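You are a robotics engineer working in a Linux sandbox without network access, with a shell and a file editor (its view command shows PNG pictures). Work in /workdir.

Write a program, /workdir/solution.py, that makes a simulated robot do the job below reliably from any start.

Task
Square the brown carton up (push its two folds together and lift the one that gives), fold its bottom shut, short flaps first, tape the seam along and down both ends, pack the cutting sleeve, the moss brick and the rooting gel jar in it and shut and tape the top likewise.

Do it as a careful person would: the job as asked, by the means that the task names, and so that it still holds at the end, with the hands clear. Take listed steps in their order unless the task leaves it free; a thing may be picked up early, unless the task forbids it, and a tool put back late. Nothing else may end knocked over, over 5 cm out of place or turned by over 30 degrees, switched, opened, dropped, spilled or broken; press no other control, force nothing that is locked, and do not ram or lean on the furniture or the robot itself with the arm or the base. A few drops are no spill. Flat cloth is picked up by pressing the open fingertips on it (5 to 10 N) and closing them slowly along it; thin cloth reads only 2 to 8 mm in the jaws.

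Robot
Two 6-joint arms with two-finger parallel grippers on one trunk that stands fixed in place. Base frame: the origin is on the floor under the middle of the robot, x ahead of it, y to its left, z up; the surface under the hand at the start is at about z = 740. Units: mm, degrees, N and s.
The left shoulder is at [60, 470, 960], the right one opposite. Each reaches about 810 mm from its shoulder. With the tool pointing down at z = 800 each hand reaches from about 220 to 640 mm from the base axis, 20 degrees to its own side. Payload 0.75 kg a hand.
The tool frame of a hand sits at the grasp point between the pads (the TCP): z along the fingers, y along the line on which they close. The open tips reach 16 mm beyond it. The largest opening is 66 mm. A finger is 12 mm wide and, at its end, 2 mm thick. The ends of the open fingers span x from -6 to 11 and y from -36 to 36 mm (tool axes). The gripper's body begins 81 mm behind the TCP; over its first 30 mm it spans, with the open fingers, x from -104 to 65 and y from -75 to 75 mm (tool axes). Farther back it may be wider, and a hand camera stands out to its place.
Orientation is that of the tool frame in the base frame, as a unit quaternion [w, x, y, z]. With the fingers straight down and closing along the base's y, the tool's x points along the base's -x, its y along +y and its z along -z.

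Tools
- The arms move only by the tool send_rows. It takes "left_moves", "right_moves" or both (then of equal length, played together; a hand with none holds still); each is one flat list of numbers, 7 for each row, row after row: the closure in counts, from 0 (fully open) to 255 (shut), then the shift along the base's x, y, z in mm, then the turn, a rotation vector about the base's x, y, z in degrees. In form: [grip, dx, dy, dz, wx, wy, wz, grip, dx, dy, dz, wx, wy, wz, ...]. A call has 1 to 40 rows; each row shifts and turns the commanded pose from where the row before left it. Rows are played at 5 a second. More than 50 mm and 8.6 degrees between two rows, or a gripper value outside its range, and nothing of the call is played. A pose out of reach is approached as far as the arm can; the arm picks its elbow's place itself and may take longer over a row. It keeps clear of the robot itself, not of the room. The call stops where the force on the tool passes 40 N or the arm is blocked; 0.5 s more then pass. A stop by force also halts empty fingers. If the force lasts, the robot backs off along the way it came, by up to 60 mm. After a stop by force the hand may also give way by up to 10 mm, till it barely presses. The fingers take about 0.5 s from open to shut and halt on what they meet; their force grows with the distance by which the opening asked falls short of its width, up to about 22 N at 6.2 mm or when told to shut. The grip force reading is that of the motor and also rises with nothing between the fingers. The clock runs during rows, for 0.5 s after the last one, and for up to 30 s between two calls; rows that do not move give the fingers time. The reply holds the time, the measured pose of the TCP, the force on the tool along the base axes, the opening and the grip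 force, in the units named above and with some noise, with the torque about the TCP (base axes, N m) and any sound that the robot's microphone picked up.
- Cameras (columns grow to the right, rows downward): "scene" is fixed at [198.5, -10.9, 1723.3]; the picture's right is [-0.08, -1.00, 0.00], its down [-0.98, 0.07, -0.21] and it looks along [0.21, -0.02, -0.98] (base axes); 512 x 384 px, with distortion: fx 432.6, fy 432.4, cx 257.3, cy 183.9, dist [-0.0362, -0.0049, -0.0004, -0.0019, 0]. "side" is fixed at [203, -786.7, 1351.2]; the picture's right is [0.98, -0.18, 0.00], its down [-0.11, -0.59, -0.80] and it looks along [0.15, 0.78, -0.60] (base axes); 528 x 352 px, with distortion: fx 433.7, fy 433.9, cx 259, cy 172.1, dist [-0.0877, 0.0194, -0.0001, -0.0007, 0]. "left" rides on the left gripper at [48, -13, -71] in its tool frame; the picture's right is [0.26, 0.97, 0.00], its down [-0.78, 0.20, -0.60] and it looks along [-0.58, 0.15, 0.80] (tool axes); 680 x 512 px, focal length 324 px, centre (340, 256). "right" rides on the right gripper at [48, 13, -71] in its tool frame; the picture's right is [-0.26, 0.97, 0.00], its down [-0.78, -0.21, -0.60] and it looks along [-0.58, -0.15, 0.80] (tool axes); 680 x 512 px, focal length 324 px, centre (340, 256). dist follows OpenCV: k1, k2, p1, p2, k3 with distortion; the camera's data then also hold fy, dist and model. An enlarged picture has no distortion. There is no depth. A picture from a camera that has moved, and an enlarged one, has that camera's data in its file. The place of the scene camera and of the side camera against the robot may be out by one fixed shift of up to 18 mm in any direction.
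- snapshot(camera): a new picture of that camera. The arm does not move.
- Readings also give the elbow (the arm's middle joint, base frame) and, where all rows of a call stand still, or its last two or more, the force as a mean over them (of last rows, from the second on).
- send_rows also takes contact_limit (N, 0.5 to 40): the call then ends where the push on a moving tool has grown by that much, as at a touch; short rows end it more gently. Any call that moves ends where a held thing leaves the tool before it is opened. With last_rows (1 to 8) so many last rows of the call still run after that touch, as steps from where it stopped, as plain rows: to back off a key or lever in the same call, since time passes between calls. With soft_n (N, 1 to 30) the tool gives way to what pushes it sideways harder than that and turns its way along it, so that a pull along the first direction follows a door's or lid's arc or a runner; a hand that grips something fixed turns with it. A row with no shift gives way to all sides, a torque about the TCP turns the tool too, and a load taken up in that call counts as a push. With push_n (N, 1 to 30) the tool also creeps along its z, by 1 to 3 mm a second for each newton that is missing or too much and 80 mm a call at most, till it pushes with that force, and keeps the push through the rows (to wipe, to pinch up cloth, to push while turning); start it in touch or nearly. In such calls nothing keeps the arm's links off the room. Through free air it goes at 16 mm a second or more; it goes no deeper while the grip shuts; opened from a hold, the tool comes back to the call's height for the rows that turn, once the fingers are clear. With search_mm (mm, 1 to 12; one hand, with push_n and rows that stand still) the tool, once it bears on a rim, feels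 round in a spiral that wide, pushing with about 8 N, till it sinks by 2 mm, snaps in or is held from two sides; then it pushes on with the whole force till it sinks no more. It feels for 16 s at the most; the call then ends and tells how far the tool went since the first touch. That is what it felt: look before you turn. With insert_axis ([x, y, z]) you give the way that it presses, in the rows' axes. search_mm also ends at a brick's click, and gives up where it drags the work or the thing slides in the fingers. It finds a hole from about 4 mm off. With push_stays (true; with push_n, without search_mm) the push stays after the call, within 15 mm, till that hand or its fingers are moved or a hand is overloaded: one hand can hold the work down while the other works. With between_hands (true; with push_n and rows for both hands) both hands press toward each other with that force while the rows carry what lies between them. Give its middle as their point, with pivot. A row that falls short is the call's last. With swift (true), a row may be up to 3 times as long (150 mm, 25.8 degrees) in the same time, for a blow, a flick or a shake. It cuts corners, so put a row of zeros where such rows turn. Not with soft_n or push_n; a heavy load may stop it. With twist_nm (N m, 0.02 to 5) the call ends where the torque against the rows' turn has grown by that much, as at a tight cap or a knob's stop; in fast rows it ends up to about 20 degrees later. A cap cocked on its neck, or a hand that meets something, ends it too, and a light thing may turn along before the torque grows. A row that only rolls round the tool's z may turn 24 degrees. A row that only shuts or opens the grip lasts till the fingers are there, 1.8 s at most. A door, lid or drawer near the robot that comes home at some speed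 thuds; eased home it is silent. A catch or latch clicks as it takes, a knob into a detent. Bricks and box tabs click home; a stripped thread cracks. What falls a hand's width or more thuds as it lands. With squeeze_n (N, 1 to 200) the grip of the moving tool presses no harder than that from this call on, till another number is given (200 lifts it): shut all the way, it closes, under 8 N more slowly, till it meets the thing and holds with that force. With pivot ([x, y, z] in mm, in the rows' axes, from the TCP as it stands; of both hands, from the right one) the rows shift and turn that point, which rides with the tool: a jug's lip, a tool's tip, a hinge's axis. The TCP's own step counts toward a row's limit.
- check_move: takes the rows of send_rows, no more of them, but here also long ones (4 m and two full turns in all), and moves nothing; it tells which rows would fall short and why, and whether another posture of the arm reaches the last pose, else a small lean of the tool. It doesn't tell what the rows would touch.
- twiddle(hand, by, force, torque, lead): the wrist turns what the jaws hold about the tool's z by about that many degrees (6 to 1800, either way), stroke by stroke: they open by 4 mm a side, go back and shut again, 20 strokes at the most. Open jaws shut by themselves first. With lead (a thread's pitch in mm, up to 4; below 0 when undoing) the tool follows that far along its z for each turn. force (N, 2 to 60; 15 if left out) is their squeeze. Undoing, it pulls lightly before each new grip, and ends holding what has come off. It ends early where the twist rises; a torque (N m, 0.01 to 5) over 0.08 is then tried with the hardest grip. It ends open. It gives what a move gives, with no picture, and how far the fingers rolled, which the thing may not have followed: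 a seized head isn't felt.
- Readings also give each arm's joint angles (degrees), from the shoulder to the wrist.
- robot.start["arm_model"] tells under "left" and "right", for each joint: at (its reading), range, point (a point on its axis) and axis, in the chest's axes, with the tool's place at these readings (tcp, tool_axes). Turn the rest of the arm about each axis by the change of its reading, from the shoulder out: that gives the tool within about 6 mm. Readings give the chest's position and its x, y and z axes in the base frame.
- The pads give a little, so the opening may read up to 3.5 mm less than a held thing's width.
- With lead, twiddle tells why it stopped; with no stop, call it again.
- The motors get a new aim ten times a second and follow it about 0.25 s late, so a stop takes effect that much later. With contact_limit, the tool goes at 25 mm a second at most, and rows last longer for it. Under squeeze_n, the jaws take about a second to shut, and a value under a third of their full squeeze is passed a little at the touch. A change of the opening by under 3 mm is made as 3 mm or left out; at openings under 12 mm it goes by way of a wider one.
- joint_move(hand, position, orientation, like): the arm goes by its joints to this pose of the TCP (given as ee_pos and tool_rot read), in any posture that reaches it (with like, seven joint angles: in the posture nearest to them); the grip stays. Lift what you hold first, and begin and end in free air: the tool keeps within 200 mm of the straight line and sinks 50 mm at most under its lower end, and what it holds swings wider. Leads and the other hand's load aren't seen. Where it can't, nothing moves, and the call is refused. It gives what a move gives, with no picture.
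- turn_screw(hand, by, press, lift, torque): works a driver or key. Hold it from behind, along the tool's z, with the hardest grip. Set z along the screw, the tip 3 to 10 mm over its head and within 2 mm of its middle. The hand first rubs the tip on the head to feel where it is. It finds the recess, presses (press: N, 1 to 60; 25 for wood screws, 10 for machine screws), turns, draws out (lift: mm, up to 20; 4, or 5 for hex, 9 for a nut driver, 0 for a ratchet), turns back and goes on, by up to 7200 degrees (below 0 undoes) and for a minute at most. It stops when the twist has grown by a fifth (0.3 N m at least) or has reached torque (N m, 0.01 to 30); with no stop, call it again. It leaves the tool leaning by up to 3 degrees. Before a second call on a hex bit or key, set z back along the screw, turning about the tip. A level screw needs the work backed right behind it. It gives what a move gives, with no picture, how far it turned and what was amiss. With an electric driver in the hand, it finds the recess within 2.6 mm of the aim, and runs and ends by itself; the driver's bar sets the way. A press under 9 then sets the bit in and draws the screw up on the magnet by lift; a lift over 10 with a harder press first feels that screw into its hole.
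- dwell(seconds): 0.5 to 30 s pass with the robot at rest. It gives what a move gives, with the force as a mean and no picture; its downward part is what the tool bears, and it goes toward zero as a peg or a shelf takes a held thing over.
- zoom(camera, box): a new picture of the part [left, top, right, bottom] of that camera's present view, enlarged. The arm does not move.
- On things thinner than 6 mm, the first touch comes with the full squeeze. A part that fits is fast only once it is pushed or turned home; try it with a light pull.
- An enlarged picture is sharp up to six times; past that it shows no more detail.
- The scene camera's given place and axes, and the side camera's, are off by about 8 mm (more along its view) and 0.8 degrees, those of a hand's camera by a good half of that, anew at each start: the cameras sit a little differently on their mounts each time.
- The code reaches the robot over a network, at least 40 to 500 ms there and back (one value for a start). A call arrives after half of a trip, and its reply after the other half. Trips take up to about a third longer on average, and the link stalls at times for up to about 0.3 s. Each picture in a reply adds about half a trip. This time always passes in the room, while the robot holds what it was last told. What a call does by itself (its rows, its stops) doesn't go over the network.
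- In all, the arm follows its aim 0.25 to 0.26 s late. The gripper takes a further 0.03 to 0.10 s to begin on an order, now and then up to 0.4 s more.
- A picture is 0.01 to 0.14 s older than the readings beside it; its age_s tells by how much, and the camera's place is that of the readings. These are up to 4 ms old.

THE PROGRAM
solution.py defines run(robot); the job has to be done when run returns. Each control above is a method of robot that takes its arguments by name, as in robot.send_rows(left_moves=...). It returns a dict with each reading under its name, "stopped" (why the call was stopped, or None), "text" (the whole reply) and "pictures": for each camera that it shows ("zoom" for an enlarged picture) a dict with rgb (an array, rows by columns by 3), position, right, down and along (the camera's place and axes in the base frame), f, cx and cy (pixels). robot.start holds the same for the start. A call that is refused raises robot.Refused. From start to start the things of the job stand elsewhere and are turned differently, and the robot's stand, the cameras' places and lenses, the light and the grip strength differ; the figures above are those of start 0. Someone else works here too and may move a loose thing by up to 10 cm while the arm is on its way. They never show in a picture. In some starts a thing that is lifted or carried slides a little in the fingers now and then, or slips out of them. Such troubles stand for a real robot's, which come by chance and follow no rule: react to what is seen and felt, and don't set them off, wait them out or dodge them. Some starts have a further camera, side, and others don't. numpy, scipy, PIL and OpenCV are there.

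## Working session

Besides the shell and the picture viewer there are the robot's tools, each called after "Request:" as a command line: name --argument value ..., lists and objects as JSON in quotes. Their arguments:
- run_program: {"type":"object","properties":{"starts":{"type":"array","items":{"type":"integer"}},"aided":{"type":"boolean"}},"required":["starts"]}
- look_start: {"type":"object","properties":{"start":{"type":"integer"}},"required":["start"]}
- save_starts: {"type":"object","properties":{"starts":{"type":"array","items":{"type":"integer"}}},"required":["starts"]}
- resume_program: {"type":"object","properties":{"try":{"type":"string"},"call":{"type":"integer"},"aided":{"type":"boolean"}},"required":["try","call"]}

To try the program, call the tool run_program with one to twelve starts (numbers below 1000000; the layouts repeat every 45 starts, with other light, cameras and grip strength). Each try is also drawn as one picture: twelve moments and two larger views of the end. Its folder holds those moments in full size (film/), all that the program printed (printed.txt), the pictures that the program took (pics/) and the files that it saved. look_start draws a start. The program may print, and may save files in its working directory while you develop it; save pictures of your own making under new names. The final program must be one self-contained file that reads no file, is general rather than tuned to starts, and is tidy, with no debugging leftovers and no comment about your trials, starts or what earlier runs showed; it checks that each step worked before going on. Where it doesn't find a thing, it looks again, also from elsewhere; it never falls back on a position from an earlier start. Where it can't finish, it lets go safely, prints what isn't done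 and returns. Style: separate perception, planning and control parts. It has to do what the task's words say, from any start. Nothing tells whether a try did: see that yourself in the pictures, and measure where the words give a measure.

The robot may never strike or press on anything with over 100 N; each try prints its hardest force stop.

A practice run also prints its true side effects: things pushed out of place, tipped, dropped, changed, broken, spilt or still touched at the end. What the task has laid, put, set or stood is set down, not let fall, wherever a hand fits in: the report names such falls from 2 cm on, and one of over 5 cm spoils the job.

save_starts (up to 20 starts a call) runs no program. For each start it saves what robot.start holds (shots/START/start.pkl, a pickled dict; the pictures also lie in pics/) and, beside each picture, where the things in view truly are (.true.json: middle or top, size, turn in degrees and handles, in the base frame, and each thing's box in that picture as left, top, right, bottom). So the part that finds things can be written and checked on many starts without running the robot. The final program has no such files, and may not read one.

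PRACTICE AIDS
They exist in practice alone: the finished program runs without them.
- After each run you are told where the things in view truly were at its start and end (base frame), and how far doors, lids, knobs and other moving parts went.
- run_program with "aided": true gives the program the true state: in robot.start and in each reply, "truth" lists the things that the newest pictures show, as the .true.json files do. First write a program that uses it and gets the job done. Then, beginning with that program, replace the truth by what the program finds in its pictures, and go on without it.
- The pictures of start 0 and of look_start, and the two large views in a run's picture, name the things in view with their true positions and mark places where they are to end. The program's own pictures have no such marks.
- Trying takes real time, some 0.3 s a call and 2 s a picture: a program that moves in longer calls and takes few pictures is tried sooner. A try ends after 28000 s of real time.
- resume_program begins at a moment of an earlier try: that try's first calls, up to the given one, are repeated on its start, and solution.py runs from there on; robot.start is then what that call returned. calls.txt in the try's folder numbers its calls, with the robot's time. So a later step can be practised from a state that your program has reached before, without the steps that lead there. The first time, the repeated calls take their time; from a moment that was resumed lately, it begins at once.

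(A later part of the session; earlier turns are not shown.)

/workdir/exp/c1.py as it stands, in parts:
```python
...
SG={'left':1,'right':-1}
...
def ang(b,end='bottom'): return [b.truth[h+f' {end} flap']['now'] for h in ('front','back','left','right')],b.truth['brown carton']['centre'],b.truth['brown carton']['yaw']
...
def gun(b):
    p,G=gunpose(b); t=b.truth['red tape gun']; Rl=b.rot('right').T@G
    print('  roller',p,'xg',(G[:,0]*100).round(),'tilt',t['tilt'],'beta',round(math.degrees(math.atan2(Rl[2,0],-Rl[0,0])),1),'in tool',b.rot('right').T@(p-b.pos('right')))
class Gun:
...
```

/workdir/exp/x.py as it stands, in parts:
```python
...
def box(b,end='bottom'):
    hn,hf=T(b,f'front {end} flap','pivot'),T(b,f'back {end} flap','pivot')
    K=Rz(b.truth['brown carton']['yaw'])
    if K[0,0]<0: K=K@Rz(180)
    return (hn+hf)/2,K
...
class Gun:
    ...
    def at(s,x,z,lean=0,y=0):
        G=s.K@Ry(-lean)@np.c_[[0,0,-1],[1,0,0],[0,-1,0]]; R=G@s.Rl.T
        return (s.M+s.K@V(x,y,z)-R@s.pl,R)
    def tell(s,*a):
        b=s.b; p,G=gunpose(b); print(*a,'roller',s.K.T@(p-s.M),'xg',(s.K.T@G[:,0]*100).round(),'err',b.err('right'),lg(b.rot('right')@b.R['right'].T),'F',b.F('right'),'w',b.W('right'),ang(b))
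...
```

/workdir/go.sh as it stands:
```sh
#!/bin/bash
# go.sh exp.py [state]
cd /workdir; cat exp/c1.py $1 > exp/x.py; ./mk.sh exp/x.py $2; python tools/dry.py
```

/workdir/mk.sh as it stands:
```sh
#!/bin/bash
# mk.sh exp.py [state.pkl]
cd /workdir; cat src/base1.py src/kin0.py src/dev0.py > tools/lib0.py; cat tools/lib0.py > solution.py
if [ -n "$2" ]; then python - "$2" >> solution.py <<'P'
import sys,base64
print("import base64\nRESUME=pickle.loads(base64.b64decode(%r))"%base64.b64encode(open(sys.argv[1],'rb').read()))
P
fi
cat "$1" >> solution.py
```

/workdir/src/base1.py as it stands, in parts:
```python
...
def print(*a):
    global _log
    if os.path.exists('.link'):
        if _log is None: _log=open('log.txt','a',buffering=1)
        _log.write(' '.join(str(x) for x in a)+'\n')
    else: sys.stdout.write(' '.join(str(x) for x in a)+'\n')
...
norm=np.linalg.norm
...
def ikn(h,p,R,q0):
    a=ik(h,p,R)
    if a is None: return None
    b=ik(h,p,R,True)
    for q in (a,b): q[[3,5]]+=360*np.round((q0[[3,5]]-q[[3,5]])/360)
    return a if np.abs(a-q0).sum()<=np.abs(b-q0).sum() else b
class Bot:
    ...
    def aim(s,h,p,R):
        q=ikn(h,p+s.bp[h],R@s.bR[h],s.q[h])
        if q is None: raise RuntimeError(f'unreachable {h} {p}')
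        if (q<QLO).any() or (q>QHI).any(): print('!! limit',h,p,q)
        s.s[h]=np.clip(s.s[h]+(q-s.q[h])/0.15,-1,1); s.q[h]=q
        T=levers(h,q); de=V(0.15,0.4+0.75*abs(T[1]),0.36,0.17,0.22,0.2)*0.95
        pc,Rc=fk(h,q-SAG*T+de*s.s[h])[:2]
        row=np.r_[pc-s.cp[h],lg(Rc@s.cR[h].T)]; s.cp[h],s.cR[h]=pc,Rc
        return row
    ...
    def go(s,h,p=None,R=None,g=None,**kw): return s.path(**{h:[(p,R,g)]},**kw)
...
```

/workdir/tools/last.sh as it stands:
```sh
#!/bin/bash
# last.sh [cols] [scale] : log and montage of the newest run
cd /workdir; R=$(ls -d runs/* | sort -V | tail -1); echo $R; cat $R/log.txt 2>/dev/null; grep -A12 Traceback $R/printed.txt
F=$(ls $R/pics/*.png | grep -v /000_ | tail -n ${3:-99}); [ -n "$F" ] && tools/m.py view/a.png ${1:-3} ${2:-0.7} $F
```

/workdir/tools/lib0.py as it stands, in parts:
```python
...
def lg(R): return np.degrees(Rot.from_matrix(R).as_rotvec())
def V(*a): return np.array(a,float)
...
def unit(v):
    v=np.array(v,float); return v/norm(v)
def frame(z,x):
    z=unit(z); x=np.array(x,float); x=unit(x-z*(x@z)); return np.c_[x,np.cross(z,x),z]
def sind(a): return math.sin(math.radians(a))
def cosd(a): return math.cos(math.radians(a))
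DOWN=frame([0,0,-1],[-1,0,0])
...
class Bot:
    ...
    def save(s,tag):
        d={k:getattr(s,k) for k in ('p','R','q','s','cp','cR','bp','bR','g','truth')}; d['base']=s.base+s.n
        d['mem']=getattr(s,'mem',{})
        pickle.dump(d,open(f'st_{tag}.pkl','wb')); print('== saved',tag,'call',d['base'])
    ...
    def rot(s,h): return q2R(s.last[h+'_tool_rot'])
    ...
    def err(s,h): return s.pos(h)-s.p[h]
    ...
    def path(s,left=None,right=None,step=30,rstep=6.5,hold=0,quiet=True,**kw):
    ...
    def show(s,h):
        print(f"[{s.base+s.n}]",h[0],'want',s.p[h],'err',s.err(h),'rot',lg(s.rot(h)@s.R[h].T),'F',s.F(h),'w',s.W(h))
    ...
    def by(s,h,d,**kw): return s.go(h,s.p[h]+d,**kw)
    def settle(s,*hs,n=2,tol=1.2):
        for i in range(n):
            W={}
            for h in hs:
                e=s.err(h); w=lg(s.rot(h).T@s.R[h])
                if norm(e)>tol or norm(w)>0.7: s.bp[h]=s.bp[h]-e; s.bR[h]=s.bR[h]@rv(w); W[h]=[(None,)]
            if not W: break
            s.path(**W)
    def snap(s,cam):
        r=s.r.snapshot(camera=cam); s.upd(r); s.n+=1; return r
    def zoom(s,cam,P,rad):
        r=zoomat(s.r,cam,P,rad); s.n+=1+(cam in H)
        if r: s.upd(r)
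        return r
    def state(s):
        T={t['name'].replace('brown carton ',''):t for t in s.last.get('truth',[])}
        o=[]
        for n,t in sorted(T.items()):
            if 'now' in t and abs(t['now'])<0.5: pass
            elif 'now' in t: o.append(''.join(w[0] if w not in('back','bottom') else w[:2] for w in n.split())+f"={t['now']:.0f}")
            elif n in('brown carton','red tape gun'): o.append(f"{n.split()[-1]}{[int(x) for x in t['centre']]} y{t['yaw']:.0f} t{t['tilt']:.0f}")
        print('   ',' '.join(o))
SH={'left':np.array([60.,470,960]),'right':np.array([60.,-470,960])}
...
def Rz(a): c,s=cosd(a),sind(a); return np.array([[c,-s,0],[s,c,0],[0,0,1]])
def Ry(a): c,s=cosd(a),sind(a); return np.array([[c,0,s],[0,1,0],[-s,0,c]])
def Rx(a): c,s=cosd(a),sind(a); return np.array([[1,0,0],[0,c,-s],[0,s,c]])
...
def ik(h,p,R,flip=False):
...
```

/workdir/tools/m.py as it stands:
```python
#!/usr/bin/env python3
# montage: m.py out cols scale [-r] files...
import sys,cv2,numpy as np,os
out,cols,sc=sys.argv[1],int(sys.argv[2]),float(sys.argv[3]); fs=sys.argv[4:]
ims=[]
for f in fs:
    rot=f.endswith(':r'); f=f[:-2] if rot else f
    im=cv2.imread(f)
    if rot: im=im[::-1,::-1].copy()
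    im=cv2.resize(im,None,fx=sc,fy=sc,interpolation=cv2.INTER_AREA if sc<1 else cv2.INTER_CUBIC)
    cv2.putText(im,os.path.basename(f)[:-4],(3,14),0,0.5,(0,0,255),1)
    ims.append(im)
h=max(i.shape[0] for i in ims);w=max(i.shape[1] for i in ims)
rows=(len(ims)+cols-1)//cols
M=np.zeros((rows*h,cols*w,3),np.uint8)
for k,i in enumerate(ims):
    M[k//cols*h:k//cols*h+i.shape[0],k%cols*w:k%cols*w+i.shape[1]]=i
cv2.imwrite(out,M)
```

View /workdir/view/a.png

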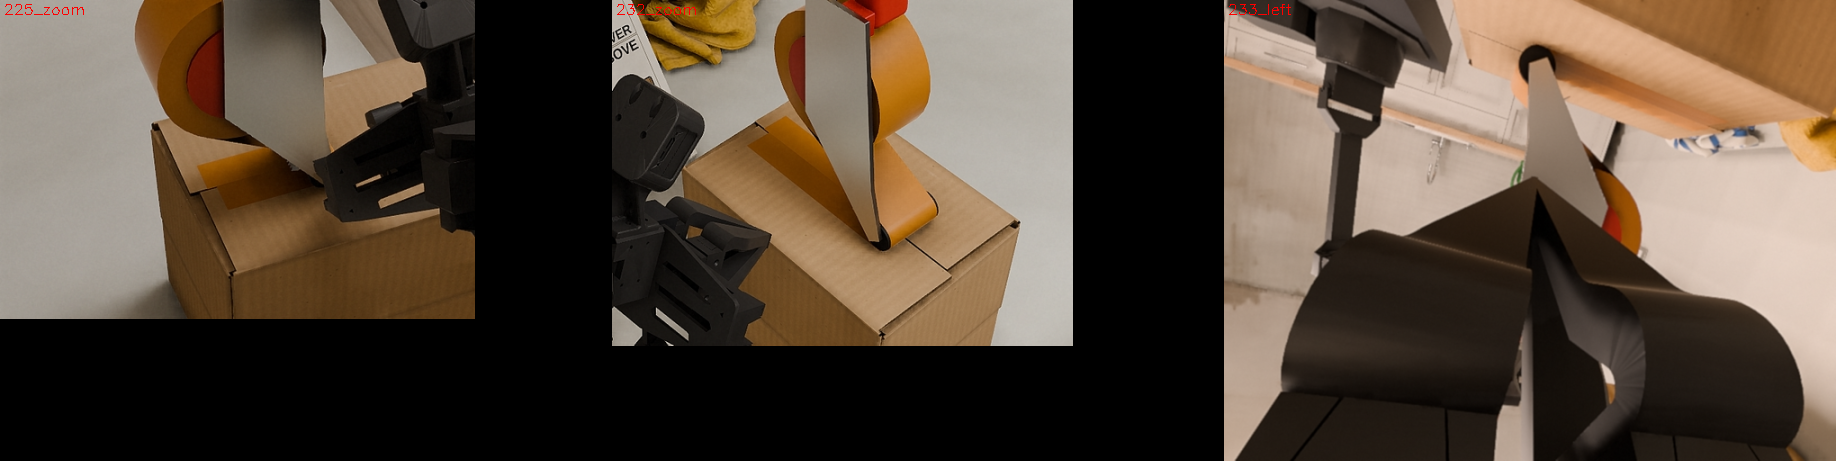

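```bash
cd /workdir; cat > exp/e19.py <<'E'
def run(robot):
    b=Bot(robot); b.snap('scene'); b.state()
    M,K=box(b); g=Gun(b,M,K); g.tell('start')
    b.path(right=[g.at(-90,6,5)],step=4,rstep=2); g.tell()
    R=K@frame([0,-cosd(40),-sind(40)],[0,0,-1])
    tip=lambda z:(M+K@V(20,45,z)-R@V(0,0,16),R)
    b.path(left=[tip(40)]); b.path(left=[tip(-12)],step=6); b.show('left')
    for x,z,l in ((-105,8,15),(-115,8,25),(-121,2,33),(-121,-10,38),(-120,-25,38),(-119,-40,38),(-119,-55,38)):
        b.path(right=[g.at(x,z,l)],step=3,rstep=2); g.tell(x,z)
        if z in(-10,-55): b.zoom('scene',M+K@V(-110,0,-20),90)
    b.save('down')
    for x,z,l in ((-123,-55,28),(-127,-55,18),(-130,-55,8),(-133,-55,0),(-133,-65,0),(-150,-65,0),(-170,-50,0)):
        b.path(right=[g.at(x,z,l)],step=3,rstep=2); g.tell(x,z)
        if l==8 or x<-140: b.zoom('scene',M+K@V(-110,0,-20),90)
    b.path(right=[g.at(-170,-50,0,-120)],step=10); g.tell(); b.zoom('scene',M+K@V(-110,0,-20),130)
    b.save('cut')
E
./go.sh exp/e19.py runs/037_start43/st_most.pkl
```

```text
dry ok
37 !! limit right [ 184.6  -83.5 1126.6] [ 80.7 -21.4 115.  -32.3  34.8 175.2] !! limit right [ 195.5  -84.  1075.5] [ 76.8 -19.6 122.6 -31.6  25.  177.3]
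```

Request:
resume_program --try "037_start43" --call 189 --aided true

```text
start 43: the program ran to its end; ended at 384 s after 31 calls; force stops 0; side effects: swap carton front bottom is still touched; tape gun is still touched; picture: runs/038_start43/film.png
truly, at the start (base frame, mm): brown carton middle [430.0, -145.0, 742.0], turned -90.0 degrees; cutting sleeve middle [560.0, 120.0, 759.0], turned -90.0 degrees; brown carton inside top [385.0, -145.0, 818.0], turned -90.0 degrees; moss brick middle [460.0, 120.0, 756.0], turned -90.0 degrees; rooting gel jar middle [360.0, 120.0, 760.0], turned -90.0 degrees; brown carton front bottom flap middle [341.0, -145.0, 742.0], turned to 0.0 degrees (shut 90.0, open 0.0); brown carton left bottom flap middle [345.0, -110.0, 748.0], turned to 0.0 degrees (shut 90.0, open 0.0); brown carton back bottom flap middle [341.0, -295.0, 751.0], turned to 0.0 degrees (shut 90.0, open 0.0); brown carton left wall middle [430.0, -110.0, 748.0], turned to 2.0 degrees (shut 90.0, open 0.0); brown carton back wall middle [430.0, -295.0, 751.0], turned to 178.0 degrees (shut 90.0, open 0.0); brown carton front top flap middle [519.0, -145.0, 742.0], turned to 0.0 degrees (shut 90.0, open 0.0); brown carton left top flap middle [515.0, -110.0, 748.0], turned to 0.0 degrees (shut 90.0, open 0.0); brown carton back top flap middle [519.0, -295.0, 751.0], turned to 0.0 degrees (shut 90.0, open 0.0); red tape gun middle [470.0, -560.0, 769.0], turned 0.0 degrees
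truly, at the end (base frame, mm): brown carton middle [406.0, -22.0, 866.0], turned 177.0 degrees; cutting sleeve middle [560.0, 120.0, 759.0], turned -90.0 degrees; brown carton inside top [402.0, -98.0, 911.0], turned 177.0 degrees; moss brick middle [465.0, 140.0, 756.0], turned -91.0 degrees; rooting gel jar middle [360.0, 120.0, 760.0], turned -90.0 degrees; brown carton front bottom flap middle [404.0, -60.0, 917.0], turned to 90.5 degrees (shut 90.0, open 0.0); brown carton left bottom flap middle [479.0, -104.0, 912.0], turned to 92.1 degrees (shut 90.0, open 0.0); brown carton back bottom flap middle [406.0, -137.0, 917.0], turned to 90.4 degrees (shut 90.0, open 0.0); brown carton right bottom flap middle [331.0, -93.0, 907.0], turned to 99.1 degrees (shut 90.0, open 0.0); red tape gun middle [292.0, -214.0, 1044.0], turned 163.0 degrees; brown carton left wall middle [517.0, -105.0, 866.0], turned to 92.4 degrees (shut 90.0, open 0.0); brown carton back wall middle [404.0, -175.0, 866.0], turned to 87.6 degrees (shut 90.0, open 0.0); brown carton front top flap middle [406.0, -22.0, 778.0], turned to 0.3 degrees (shut 90.0, open 0.0); brown carton right wall middle [294.0, -93.0, 866.0], turned to 92.4 degrees (shut 90.0, open 0.0); brown carton left top flap middle [517.0, -105.0, 782.0], turned to 0.1 degrees (shut 90.0, open 0.0); brown carton back top flap middle [404.0, -175.0, 778.0], turned to 1.1 degrees (shut 90.0, open 0.0)
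truly, parts that move: brown carton front bottom flap turns from 90 (shut) to 0 (open) degrees: 0 at the start, 0 to 90.5 on the way, 90.5 at the end; brown carton left bottom flap turns from 90 (shut) to 0 (open) degrees: 0 at the start, 0 to 92.1 on the way, 92.1 at the end; brown carton back bottom flap turns from 90 (shut) to 0 (open) degrees: 0 at the start, 0 to 90.4 on the way, 90.4 at the end; brown carton left wall turns from 90 (shut) to 0 (open) degrees: 2 at the start, 2 to 92.4 on the way, 92.4 at the end; brown carton back wall turns from 90 (shut) to 0 (open) degrees: 178 at the start, 87.6 to 178 on the way, 87.6 at the end; brown carton front top flap turns from 90 (shut) to 0 (open) degrees: 0 at the start, 0 to 1.4 on the way, 0.3 at the end; brown carton left top flap turns from 90 (shut) to 0 (open) degrees: 0 at the start, 0 to 0.1 on the way, 0.1 at the end; brown carton back top flap turns from 90 (shut) to 0 (open) degrees: 0 at the start, 0 to 1.1 on the way, 1.1 at the end
```

```bash
cd /workdir; tools/last.sh 3 1.1 6 | cut -c1-250
```

```text
runs/038_start43
    babof=90 baw=88 carton[406, -20, 866] y177 t90 fbof=90 ftf=1 lbof=91 lw=92 gun[404, -99, 1071] y179 t90 rbof=99 rw=92
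start roller [-53.9  -2.1  14.1] xg [  -2.   -0. -100.] err [ 1.3  0.5 12.2] [ 1.2 -1.2 -0.3] F [9.8 5.8 8.2] w 21.8 ([90.2, 90.3, 91.3, 99.1], [406.0, -20.0, 866.0], 177.0)
roller [-82.8   1.5  13.5] xg [ 11.   0. -99.] err [ 2.7 -0.1  8.5] [ 1.  -1.1 -0.2] F [7.8 4.6 5.9] w 21.8 ([90.2, 90.3, 91.3, 99.1], [406.0, -20.0, 866.0], 177.0)
[193] l want [428.  -40.9 915.3] err [ 1.5 -3.3 16. ] rot [-1.4 -1.  -0.1] F [ 3.  -2.8  8.3] w 0.0
-105 8 roller [-98.6  -2.9  13.7] xg [ 27.  -1. -96.] err [ 2.8 -0.6  6.5] [ 0.8 -0.8  0.2] F [5.8 6.2 5.1] w 21.8 ([90.2, 90.3, 90.6, 99.1], [406.0, -20.0, 866.0], 177.0)
-115 8 roller [-102.    -3.1   14.8] xg [ 46.  -1. -89.] err [2.7 0.4 5.4] [ 0.6 -1.2  0.5] F [3.2 6.  4.9] w 21.8 ([90.3, 90.3, 90.0, 99.1], [406.0, -20.0, 866.0], 177.0)
-121 2 roller [-104.2   -1.9   14.7] xg [ 59.  -1. -81.] err [1.5 0.8 7.8] [ 0.7 -1.5  1.1] F [3.2 6.4 4.7] w 21.8 ([90.3, 90.3, 90.0, 99.1], [406.0, -20.0, 866.0], 177.0)
!! limit right [ 178.7  -82.6 1137.3] [ 82.1 -22.  114.3 -34.   35.3 176. ]
!! limit right [ 176.8  -82.5 1135.1] [ 82.8 -22.  114.8 -35.7  35.2 177.5]
!! limit right [ 175.   -82.4 1132.9] [ 83.4 -22.  115.4 -37.5  35.2 179.1]
!! limit right [ 173.1  -82.3 1130.7] [ 84.1 -22.  116.  -39.2  35.1 180.6]
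!! limit right [ 171.2  -82.2 1128.5] [ 84.7 -22.  116.5 -40.9  35.1 182.2]
!! limit right [ 169.3  -82.1 1126.3] [ 85.4 -22.  117.  -42.6  35.2 183.8]
!! limit right [ 167.4  -82.  1124.2] [ 86.  -21.9 117.5 -44.3  35.2 185.3]
!! limit right [ 165.6  -81.9 1122. ] [ 86.6 -21.9 118.1 -46.   35.3 186.9]
!! limit right [ 163.7  -81.8 1119.8] [ 87.3 -21.8 118.6 -47.7  35.4 188.4]
!! limit right [ 161.8  -81.7 1117.6] [ 87.9 -21.7 119.1 -49.4  35.6 190. ]
-121 -10 roller [-103.1   -2.    14.7] xg [ 61.  -1. -79.] err [16.6 -0.4 27.5] [0.9 2.5 1.3] F [-0.4  6.6  6.2] w 21.8 ([90.3, 90.3, 90.0, 99.1], [406.0, -20.0, 866.0], 177.0)
!! limit right [ 162.   -81.7 1115.1] [ 87.9 -21.7 119.5 -49.9  35.2 190.6]
!! limit right [ 162.1  -81.7 1112.6] [ 87.9 -21.6 119.9 -50.4  34.9 191.2]
!! limit right [ 162.3  -81.7 1110.1] [ 87.8 -21.5 120.4 -50.9  34.5 191.8]
!! limit right [ 162.5  -81.7 1107.6] [ 87.8 -21.4 120.8 -51.5  34.2 192.5]
!! limit right [ 162.6  -81.8 1105.1] [ 87.7 -21.4 121.2 -52.   33.9 193.1]
!! limit right [ 162.8  -81.8 1102.6] [ 87.7 -21.3 121.6 -52.6  33.5 193.8]
-120 -25 roller [-89.6  -1.   14.7] xg [ 65.   0. -76.] err [17.4 -0.9 33.7] [1.4 1.4 2.8] F [-1.6  6.5  6.8] w 22.4 ([90.3, 90.3, 90.0, 99.1], [406.0, -20.0, 866.0], 177.0)
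!! limit right [ 163.   -81.8 1100.1] [ 87.7 -21.2 122.  -53.2  33.2 194.5]
!! limit right [ 163.1  -81.8 1097.6] [ 87.6 -21.1 122.4 -53.8  32.8 195.2]
!! limit right [ 163.3  -81.8 1095.1] [ 87.6 -21.  122.8 -54.4  32.5 195.9]
!! limit right [ 163.5  -81.8 1092.6] [ 87.5 -20.9 123.2 -55.   32.2 196.6]
!! limit right [ 163.6  -81.8 1090.1] [ 87.5 -20.8 123.6 -55.6  31.9 197.4]
!! limit right [ 163.8  -81.8 1087.6] [ 87.5 -20.7 124.  -56.3  31.6 198.1]
-119 -40 roller [-83.5  -0.8  15.4] xg [ 68.   1. -74.] err [17.2 -1.  45.6] [1.5 1.2 3. ] F [-1.1  5.9  9. ] w 22.5 ([90.3, 90.3, 90.0, 99.1], [406.0, -20.0, 866.0], 177.0)
!! limit right [ 163.8  -81.8 1084.6] [ 87.5 -20.5 124.5 -57.1  31.2 199.1]
!! limit right [ 163.8  -81.8 1081.6] [ 87.5 -20.4 125.  -58.   30.9 200.1]
!! limit right [ 163.8  -81.8 1078.6] [ 87.5 -20.2 125.4 -58.9  30.6 201.2]
!! limit right [ 163.8  -81.8 1075.6] [ 87.5 -20.  125.9 -59.8  30.3 202.2]
!! limit right [ 163.8  -81.8 1072.6] [ 87.5 -19.9 126.3 -60.7  29.9 203.3]
-119 -55 roller [-66.4  -2.1  14.7] xg [ 73.   1. -68.] err [19.  -2.9 48.3] [1.1 0.9 3.8] F [-2.5  3.2  7.8] w 24.1 ([90.3, 90.3, 90.0, 99.1], [406.0, -20.0, 866.0], 177.0)
== saved down call 202
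!! limit right [ 166.4  -82.  1074. ] [ 86.5 -20.  125.9 -58.5  29.3 201.2]
!! limit right [ 169.1  -82.1 1075.4] [ 85.6 -20.1 125.6 -56.1  28.6 199.1]
!! limit right [ 171.7  -82.2 1076.8] [ 84.7 -20.3 125.2 -53.6  28.  196.8]
!! limit right [ 174.4  -82.4 1078.2] [ 83.7 -20.3 124.7 -51.   27.5 194.4]
!! limit right [ 177.   -82.5 1079.6] [ 82.8 -20.4 124.3 -48.3  27.  192. ]
!! limit right [ 179.7  -82.6 1080.9] [ 81.8 -20.5 123.9 -45.5  26.6 189.4]
!! limit right [ 182.3  -82.8 1082.3] [ 80.9 -20.5 123.4 -42.6  26.2 186.8]
!! limit right [ 185.   -82.9 1083.7] [ 79.9 -20.5 123.  -39.6  25.9 184. ]
!! limit right [ 187.6  -83.1 1085.1] [ 79.  -20.5 122.5 -36.6  25.7 181.3]
!! limit right [ 190.3  -83.2 1086.5] [ 78.1 -20.5 122.  -33.5  25.5 178.5]
!! limit right [ 192.9  -83.3 1087.9] [ 77.1 -20.4 121.5 -30.4  25.5 175.7]
-123 -55 roller [-73.   -3.4  14. ] xg [ 60.   1. -80.] err [16.9 -5.3 54.3] [3.4 1.1 2.2] F [-3.8 -5.2  0. ] w 24.1 ([90.3, 90.3, 90.0, 99.1], [406.0, -20.0, 866.0], 177.0)
-127 -55 roller [-68.6  -2.9  14.2] xg [ 48.   1. -88.] err [17.5 -5.8 57.8] [3.7 0.1 2. ] F [-3.4 -4.9  3.9] w 24.2 ([90.3, 90.3, 90.0, 99.1], [406.0, -20.0, 866.0], 177.0)
-130 -55 roller [-68.4  -0.3  13.4] xg [ 32.   2. -95.] err [17.2 -7.1 62.9] [ 4.6 -0.1  1.3] F [-4.5 -3.3  6. ] w 24.4 ([90.3, 90.3, 90.1, 99.1], [406.0, -21.0, 866.0], 177.0)
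-133 -55 roller [-70.   -3.   13.9] xg [ 20.   1. -98.] err [16.3 -6.2 67.8] [ 5.4 -0.2  0.7] F [ 0.2 -1.  13.3] w 24.6 ([90.3, 90.3, 90.2, 99.1], [406.0, -21.0, 866.0], 177.0)
-133 -65 roller [-69.7   0.7  13. ] xg [ 19.   1. -98.] err [17.4 -3.9 76.7] [7.1 0.2 0.3] F [ 7.9  5.3 30.3] w 24.7 ([90.5, 90.4, 92.0, 99.1], [406.0, -21.0, 866.0], 177.0)
-150 -65 roller [-72.6  -0.9  14. ] xg [ 25.   2. -97.] err [17.2 -7.5 75.6] [ 6.4 -1.3  1.2] F [ 7.2  4.6 20.1] w 25.5 ([90.5, 90.4, 92.0, 99.1], [406.0, -22.0, 866.0], 177.0)
-170 -50 roller [-99.9  -6.1  13.5] xg [ 22.  -0. -98.] err [18.1 -6.3 61.7] [4.8 0.8 0.6] F [3.5 1.8 8. ] w 25.4 ([90.5, 90.4, 92.1, 99.1], [406.0, -22.0, 866.0], 177.0)
roller [-163.4 -120.4  -11. ] xg [  -5.    2. -100.] err [20.6 -4.9 36.6] [1.5 4.2 0. ] F [ 7.   4.4 -0.4] w 21.8 ([90.5, 90.4, 92.1, 99.1], [406.0, -22.0, 866.0], 177.0)
== saved cut call 214
```

View /workdir/view/a.png

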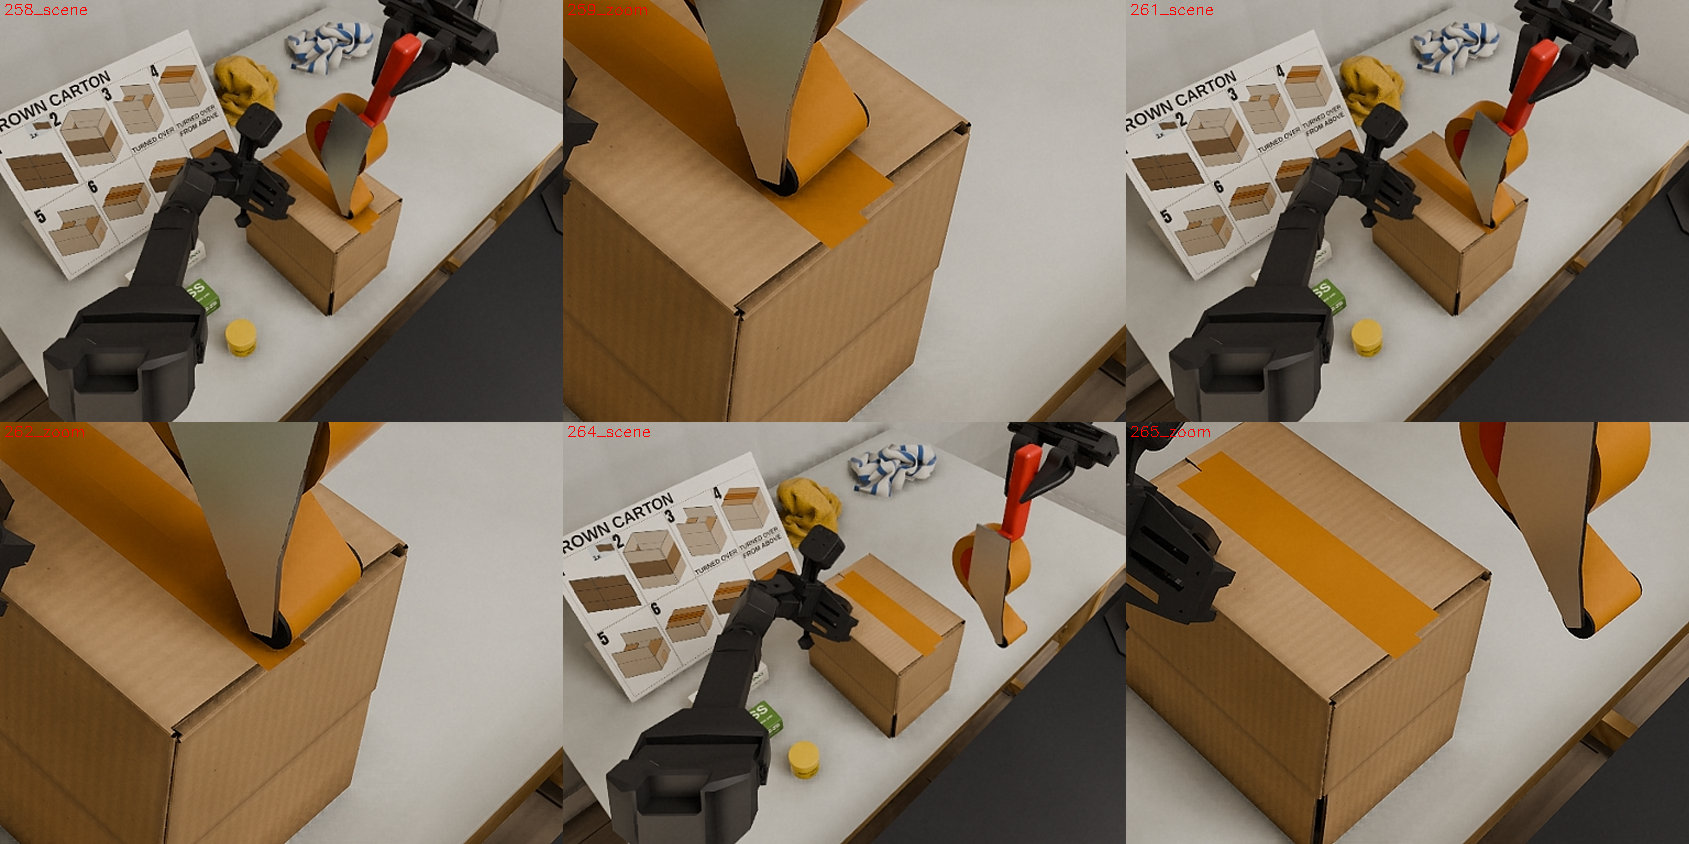

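```bash
cd /workdir; sed -i "s/if (q<QLO).any() or (q>QHI).any(): print('!! limit',h,p,q)/if (q<QLO).any() or (q>QHI).any(): raise RuntimeError(f'limit {h} {p} {q}')/" src/base1.py
cat > /tmp/a.py <<'P'
import sys; sys.path.insert(0,'/workdir/tools'); from lib0 import *
for zt in (917,845):
 for beta in (15,30,45,60):
  for psi in (0,-15,-30,-45):
    Rl=Ry(beta)@np.c_[[-1,0,0],[0,1,0],[0,0,-1]]; pl=Rl@V(235,-33,0); K=Rz(psi); M=V(375,-90,zt)
    Q=[];D=[];q0=None
    for x,z,l in ((140,-55,0),(126,-55,0),(126,20,0),(60,15,0),(0,15,0),(-60,15,0),(-120,15,5),(-126,-10,20),(-126,-30,35),(-120,-55,35),(-150,-55,10)):
        G=K@Ry(-l)@np.c_[[0,0,-1],[1,0,0],[0,-1,0]]; R=G@Rl.T; p=M+K@V(x,0,z)-R@pl
        D.append(norm(p-200*R[:,2]-SH['right']))
        q=ik('right',p,R) if q0 is None else ikn('right',p,R,q0)
        if q is not None: Q.append(q); q0=q
    Q=np.array(Q); print(zt,beta,psi,'D',int(min(D)),int(max(D)),' '.join(f'q{i} {Q[:,i].min():.0f}..{Q[:,i].max():.0f}' for i in (0,1,3,4,5)))
P
python /tmp/a.py
```

```text
917 15 0 D 249 573 q0 21..75 q1 -27..36 q3 71..152 q4 12..72 q5 -11..104
917 15 -15 D 303 517 q0 19..88 q1 -18..21 q3 51..143 q4 -26..56 q5 24..102
917 15 -30 D 359 462 q0 19..92 q1 -12..9 q3 59..133 q4 -40..40 q5 43..118
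917 15 -45 D 370 466 q0 22..91 q1 -11..17 q3 -92..107 q4 6..53 q5 66..274
917 30 0 D 286 603 q0 23..83 q1 -27..43 q3 -127..57 q4 -31..85 q5 106..285
917 30 -15 D 346 553 q0 21..92 q1 -16..22 q3 -79..57 q4 16..65 q5 106..233
917 30 -30 D 404 504 q0 21..94 q1 -8..10 q3 -74..55 q4 27..50 q5 111..235
917 30 -45 D 412 513 q0 23..92 q1 -8..22 q3 -69..46 q4 25..64 q5 126..240
917 45 0 D 330 637 q0 27..90 q1 -22..43 q3 -45..39 q4 33..86 q5 122..192
917 45 -15 D 396 593 q0 24..95 q1 -10..31 q3 -55..36 q4 39..83 q5 125..212
917 45 -30 D 454 550 q0 23..94 q1 -2..14 q3 -55..31 q4 46..68 q5 134..218
917 45 -45 D 461 563 q0 25..91 q1 -1..30 q3 -54..20 q4 44..81 q5 151..220
917 60 0 D 379 671 q0 39..94 q1 -15..24 q3 -40..23 q4 54..95 q5 135..189
917 60 -15 D 448 634 q0 28..95 q1 -2..40 q3 -44..22 q4 61..95 q5 137..202
917 60 -30 D 506 596 q0 27..93 q1 8..29 q3 -44..17 q4 68..94 q5 146..207
917 60 -45 D 512 612 q0 27..89 q1 9..44 q3 -46..10 q4 66..100 q5 160..209
845 15 0 D 212 544 q0 21..75 q1 -18..38 q3 76..166 q4 29..68 q5 -26..90
845 15 -15 D 273 484 q0 19..88 q1 -12..26 q3 82..220 q4 16..53 q5 -66..84
845 15 -30 D 327 425 q0 19..92 q1 -8..15 q3 90..247 q4 10..45 q5 -85..78
845 15 -45 D 339 443 q0 22..91 q1 -7..24 q3 106..264 q4 9..54 q5 -98..68
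845 30 0 D 242 570 q0 23..83 q1 -21..38 q3 36..79 q4 -16..72 q5 75..110
845 30 -15 D 311 516 q0 21..92 q1 -12..25 q3 -164..65 q4 -2..56 q5 92..332
845 30 -30 D 366 462 q0 21..94 q1 -7..13 q3 -86..70 q4 19..47 q5 93..256
845 30 -45 D 375 486 q0 23..92 q1 -6..26 q3 -75..74 q4 17..60 q5 96..259
845 45 0 D 285 600 q0 26..90 q1 -18..43 q3 -69..42 q4 25..87 q5 110..220
845 45 -15 D 360 553 q0 24..95 q1 -8..27 q3 -68..40 q4 25..68 q5 115..230
845 45 -30 D 414 506 q0 23..94 q1 -2..15 q3 -62..37 q4 34..58 q5 124..231
845 45 -45 D 421 534 q0 25..91 q1 -2..31 q3 -57..27 q4 32..73 q5 143..230
845 60 0 D 334 633 q0 31..94 q1 -13..47 q3 -49..26 q4 43..89 q5 124..203
845 60 -15 D 412 593 q0 28..95 q1 -2..36 q3 -49..23 q4 48..89 q5 130..213
845 60 -30 D 465 553 q0 27..93 q1 6..22 q3 -47..18 q4 55..75 q5 141..217
845 60 -45 D 471 583 q0 27..89 q1 6..42 q3 -45..11 q4 52..93 q5 158..215
```

```bash
cd /workdir; python - <<'P'
import pickle,json,numpy as np,math
st=pickle.load(open('shots/43/start.pkl','rb'))
print([ (j['range']) for j in st['arm_model']['right']['joints']] if 'joints' in st['arm_model']['right'] else st['arm_model']['right'])
o=[]
for i in range(45):
    T={}
    for c in ('scene','side','left','right'):
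        try:
            d=json.load(open(f'shots/{i}/pics/000_{c}.true.json'))
        except: continue
        L=[v for v in d.values() if isinstance(v,list)][0]
        T.update({t['name']:t for t in L})
    g=T.get('red tape gun')
    if g:
        h=g['handles'][0]; o.append(round(math.degrees(math.atan2(h[1]+470,h[0]-60))-g['yaw']))
print(sorted(o))
P
cat >> exp/c1.py <<'E'
def pinch(M,K,up=0): return (M+K@V(0,-76,5+up),K@frame([0,0,-1],[-1,0,0]))
def carry(b,M1,psi,end='bottom'):
    M,K=box(b,end); y0=lg(K)[2]; M1=V(*M1,M[2])
    b.path(right=[pinch(M,K,105)+(0,)]); b.settle('right'); b.path(right=[pinch(M,K)],step=15); b.go('right',g=255,hold=2)
    b.path(right=[pinch(M,K,18)]+[pinch(M+(M1-M)*t,Rz(y0+(psi-y0)*t),18) for t in (0.25,0.5,0.75,1)]+[pinch(M1,Rz(psi),-3)],step=12,rstep=4)
    b.go('right',g=0,hold=2); b.by('right',[0,0,105]); b.snap('scene'); b.state()
def vblock(b,end='bottom'):
    M,K=box(b,end)
    def vb(h,pitch,out,z):
        sg=SG[h]; R=K@frame([0,-sg*cosd(pitch),-sind(pitch)],[-1,0,0])
        return (M+K@V(0,sg*(78.5+out),z)-R@V(0,sg*33,16),R,0)
    b.path(**{h:[vb(h,30,70,110),vb(h,5,30,-15),vb(h,5,15,-15)] for h in H}); b.settle(*H)
    for pitch,out,z in ((5,0,-15),(15,-4,-15),(25,-5,-15),(35,-5,-17),(45,-4,-22),(50,-3,-35),(50,0,-50),(50,3,-62)):
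        b.path(**{h:[vb(h,pitch,out,z)] for h in H},step=5,rstep=3); print(pitch,z,b.err('left'),b.err('right'),ang(b,end))
    b.path(**{h:[vb(h,50,3,-62)] for h in H},hold=25); print(ang(b,end))
    b.path(**{h:[vb(h,50,8,-20),vb(h,50,30,30),vb(h,50,40,80)] for h in H},step=10); b.snap('scene'); print(ang(b,end))
def gunpose(b):
    t=b.truth['red tape gun']; c=np.array(t['centre']); d=unit(c-np.array(t['handles'][0])); y=-b.rot('right')[:,1]
    z=unit(np.cross(d,y)); G=np.c_[d,np.cross(z,d),z]@Rz(-9.7)
    return c+G@V(141,-50,0),G
def fetch(b):
    t=b.truth['red tape gun']; G=Rz(t['yaw']); p0=np.array(t['centre'])+G@V(-85,-17,0); y=t['yaw']
    R=lambda a:Rz(a)@DOWN
    b.go('right',[380,-400,1020],DOWN,0); b.path(right=[(None,R(y-90)),(p0+[0,0,150],R(y-180))]); b.go('right',p0+[0,0,70]); b.settle('right'); b.go('right',p0,step=15)
    b.go('right',g=255,hold=4); gun(b)
    b.path(right=[(p0+G@V(226*(1-cosd(a))*0.8,0,226*sind(a)),) for a in (10,20,30,40,50,60,75)],step=15); gun(b)
    b.go('right',[470,-500,1100],step=15,hold=3); gun(b)
    b.mem=dict(p0=p0,y=y)
E
cat > exp/e20.py <<'E'
def run(robot):
    b=Bot(robot); b.snap('scene'); b.state()
    carry(b,(375,-90),-25); vblock(b); b.save('creased')
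    b.go('left',[330,150,1080],DOWN)
    fetch(b); print(b.Q('right'))
    b.path(right=[([470,-480,1120],Rz(a)@DOWN) for a in (-135,-90,-45,0,45,65)],step=15,hold=3); gun(b); print(b.Q('right'))
    K=Rz(-25)
    b.go('right',[450,-400,1130],K@Rx(70)@Rz(90)@DOWN,rstep=4,hold=3); gun(b)
    b.go('right',R=K@Rx(47)@Rz(90)@DOWN,rstep=4,hold=3); b.show('right'); b.settle('right'); gun(b); print(b.Q('right'))
    b.snap('right'); b.snap('scene'); b.save('gun')
E
./go.sh exp/e20.py runs/032_start43/st_turned.pkl
```

```text
{'at': [41.62, 12.45, 0.0, 89.63, -0.02, 78.65, 41.48], 'range': [[-175.0, 175.0], [-104.0, 70.0], [0.0, 0.0], [2.0, 178.0], [-175.0, 175.0], [-105.0, 126.0], [-175.0, 175.0]], 'point': [[60.0, -470.0, -48.1], [60.0, -470.0, 0.0], [60.0, -470.0, 0.0], [151.8, -388.4, 280.1], [298.0, -258.5, 238.3], [371.1, -193.6, 217.4], [370.2, -194.5, 112.6]], 'axis': [[0.0, 0.0, 1.0], [-0.6642, 0.7476, 0.0], [0.0, 0.0, 0.0], [-0.6642, 0.7476, 0.0], [0.731, 0.6495, -0.2091], [-0.6642, 0.7475, -0.0004], [-0.0092, -0.0087, -0.9999]], 'slides': [False, False, False, False, False, False, False], 'tcp': [369.4, -195.3, 17.6], 'tool_axes': [[-1.0, -0.0016, 0.0084], [-0.0017, 1.0, -0.0087], [-0.0084, -0.0087, -0.9999]]}
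[-53, -52, -47, -43, -39, -37, -33, -30, -21, -19, -19, -16, -3, 1, 3, 5]
  roller [ 611.5 -608.6  769. ] xg [100.   1.   0.] tilt 0 beta 180.0 in tool [226.5  31.6   0. ]
  roller [ 611.5 -608.6  769. ] xg [100.   1.   0.] tilt 0 beta 180.0 in tool [ 92.5  31.6 218.3]
  File "/workdir/tools/dry.py", line 20, in <module>
    try: G['run'](Fake()); print('dry ok')
         ~~~~~~~~^^^^^^^^
  File "<string>", line 234, in run
  File "<string>", line 228, in fetch
  File "<string>", line 111, in go
  File "<string>", line 82, in path
  File "<string>", line 65, in aim
RuntimeError: limit right [ 474.9 -507.7 1088.7] [ -4.5  12.   68.4  -0.7  99.6 175.2]
```

```bash
cd /workdir; sed -i "s/b.go('right',\[470,-500,1100\],step=15,hold=3); gun(b)/b.go('right',[480,-540,1090],R(y-160),step=15,hold=3); gun(b)/; s/round(math.degrees(math.atan2(Rl\[2,0\],-Rl\[0,0\])),1)/round(math.degrees(math.atan2(Rl[2,0],Rl[0,0])),1)/" exp/c1.py; ./go.sh exp/e20.py runs/032_start43/st_turned.pkl
```

```text
dry ok
```

Request:
resume_program --try "032_start43" --call 99 --aided true

```text
start 43: the program ran to its end; ended at 301 s after 39 calls; force stops 0; side effects: tape gun is still touched; picture: runs/039_start43/film.png
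truly, at the start (base frame, mm): brown carton middle [430.0, -145.0, 742.0], turned -90.0 degrees; cutting sleeve middle [560.0, 120.0, 759.0], turned -90.0 degrees; brown carton inside top [385.0, -145.0, 818.0], turned -90.0 degrees; moss brick middle [460.0, 120.0, 756.0], turned -90.0 degrees; rooting gel jar middle [360.0, 120.0, 760.0], turned -90.0 degrees; brown carton front bottom flap middle [341.0, -145.0, 742.0], turned to 0.0 degrees (shut 90.0, open 0.0); brown carton left bottom flap middle [345.0, -110.0, 748.0], turned to 0.0 degrees (shut 90.0, open 0.0); brown carton back bottom flap middle [341.0, -295.0, 751.0], turned to 0.0 degrees (shut 90.0, open 0.0); brown carton left wall middle [430.0, -110.0, 748.0], turned to 2.0 degrees (shut 90.0, open 0.0); brown carton back wall middle [430.0, -295.0, 751.0], turned to 178.0 degrees (shut 90.0, open 0.0); brown carton front top flap middle [519.0, -145.0, 742.0], turned to 0.0 degrees (shut 90.0, open 0.0); brown carton left top flap middle [515.0, -110.0, 748.0], turned to 0.0 degrees (shut 90.0, open 0.0); brown carton back top flap middle [519.0, -295.0, 751.0], turned to 0.0 degrees (shut 90.0, open 0.0); red tape gun middle [470.0, -560.0, 769.0], turned 0.0 degrees
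truly, at the end (base frame, mm): brown carton middle [415.0, -22.0, 866.0], turned 152.0 degrees; cutting sleeve middle [560.0, 120.0, 759.0], turned -90.0 degrees; brown carton inside top [379.0, -90.0, 911.0], turned 152.0 degrees; moss brick middle [465.0, 140.0, 756.0], turned -91.0 degrees; rooting gel jar middle [360.0, 120.0, 760.0], turned -90.0 degrees; red tape gun middle [465.0, -400.0, 1033.0], turned 84.0 degrees; brown carton front bottom flap middle [401.0, -48.0, 941.0], turned to 50.9 degrees (shut 90.0, open 0.0); brown carton right bottom flap middle [313.0, -54.0, 907.0], turned to 99.1 degrees (shut 90.0, open 0.0); brown carton right wall middle [280.0, -36.0, 866.0], turned to 89.9 degrees (shut 90.0, open 0.0); brown carton back bottom flap middle [356.0, -130.0, 940.0], turned to 52.6 degrees (shut 90.0, open 0.0); brown carton left bottom flap middle [443.0, -125.0, 915.0], turned to 88.0 degrees (shut 90.0, open 0.0); brown carton right top flap middle [280.0, -36.0, 782.0], turned to -0.0 degrees (shut 90.0, open 0.0); brown carton front top flap middle [416.0, -21.0, 778.0], turned to -1.1 degrees (shut 90.0, open 0.0); brown carton left wall middle [477.0, -143.0, 866.0], turned to 89.9 degrees (shut 90.0, open 0.0); brown carton back wall middle [342.0, -157.0, 866.0], turned to 90.1 degrees (shut 90.0, open 0.0); brown carton left top flap middle [477.0, -143.0, 782.0], turned to 0.1 degrees (shut 90.0, open 0.0)
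truly, parts that move: brown carton front bottom flap turns from 90 (shut) to 0 (open) degrees: 0 at the start, -0.9 to 89.2 on the way, 50.9 at the end; brown carton left bottom flap turns from 90 (shut) to 0 (open) degrees: 0 at the start, 0 to 154.7 on the way, 88 at the end; brown carton back bottom flap turns from 90 (shut) to 0 (open) degrees: 0 at the start, -1.4 to 90.5 on the way, 52.6 at the end; brown carton left wall turns from 90 (shut) to 0 (open) degrees: 2 at the start, 2 to 89.9 on the way, 89.9 at the end; brown carton back wall turns from 90 (shut) to 0 (open) degrees: 178 at the start, 90.1 to 178 on the way, 90.1 at the end; brown carton front top flap turns from 90 (shut) to 0 (open) degrees: 0 at the start, -2.1 to 1.3 on the way, -1.1 at the end; brown carton left top flap turns from 90 (shut) to 0 (open) degrees: 0 at the start, 0 to 0.1 on the way, 0.1 at the end; brown carton back top flap turns from 90 (shut) to 0 (open) degrees: 0 at the start, -0.3 to 3 on the way, 1.9 at the end
```

```bash
cd /workdir; tools/last.sh 3 1 3 | cut -c1-250
```

```text
runs/039_start43
    babof=-1 baw=93 carton[412, -25, 866] y178 t90 fbof=-1 ftf=1 lbof=95 lw=87 rbof=99 rw=87
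    babof=-1 baw=93 carton[416, -25, 866] y153 t90 fbof=-1 ftf=1 lbof=88 lw=87 rbof=99 rw=87
5 -15 [2.  1.5 2. ] [-0.4 -0.2  0.9] ([3.0, 3.4, 88.0, 99.2], [418.0, -22.0, 866.0], 153.0)
15 -15 [ 9.8  9.  -0.2] [-0.2 -2.  -1.2] ([13.8, 14.8, 88.0, 99.2], [423.0, -20.0, 866.0], 152.0)
25 -15 [11.6  9.   6. ] [ 0.3 -1.5  0.6] ([24.4, 28.3, 88.1, 99.2], [424.0, -20.0, 866.0], 151.0)
35 -17 [12.1  8.8  8.3] [ 1.3 -2.2  3. ] ([35.2, 41.7, 88.4, 99.2], [424.0, -21.0, 866.0], 151.0)
45 -22 [12.2  7.2 13.6] [ 3.  -1.   7.6] ([45.4, 56.5, 88.6, 99.2], [423.0, -22.0, 866.0], 151.0)
50 -35 [11.6  7.  16.8] [ 3.1  0.4 10.3] ([58.5, 72.7, 88.9, 99.2], [423.0, -23.0, 866.0], 151.0)
50 -50 [10.5  2.6 19. ] [3.6 1.5 9.4] ([71.0, 90.3, 90.1, 99.2], [422.0, -24.0, 866.0], 151.0)
50 -62 [ 9.2  1.3 18.9] [ 5.6  4.6 20.2] ([85.5, 90.3, 90.1, 99.2], [423.0, -23.0, 866.0], 151.0)
([89.2, 90.5, 92.1, 99.2], [423.0, -22.0, 866.0], 151.0)
([50.9, 52.6, 88.0, 99.1], [415.0, -22.0, 866.0], 152.0)
== saved creased call 121
  roller [ 611.5 -607.6  768.6] xg [100.   1.  -0.] tilt 0 beta 0.4 in tool [227.7  30.4   1.5]
  roller [ 604.5 -609.2  762.3] xg [ 34.  -0. -94.] tilt 70 beta 69.4 in tool [ 91.8  34.9 218.6]
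  roller [ 572.1 -537.9  860.1] xg [ 30.  13. -94.] tilt 71 beta 69.7 in tool [ 91.1  33.1 219.2]
[ -9.5  14.7  66.5   0.2 100.  150.5]
  roller [ 393.6 -546.3  897.4] xg [-19. -31. -93.] tilt 69 beta 69.1 in tool [ 92.8  40.4 216.8]
[ -1.4  12.7  63.1   0.1 104.9 -66.5]
  roller [ 456.9 -281.   912.9] xg [ 17.  46. -87.] tilt 119 beta 50.1 in tool [154.7  43.9 179.4]
[134] r want [ 450. -400. 1130.] err [-1.1 -0.1 -5.1] rot [-0.5  0.6  0. ] F [-5.3  0.2 -6.1] w 21.8
  roller [ 423.1 -361.6  894.6] xg [  3.  12. -99.] tilt 97 beta 49.8 in tool [156.4  41.8 178.2]
[-11.1  -4.7  94.3  46.4  80.2 -80.4]
== saved gun call 138
```

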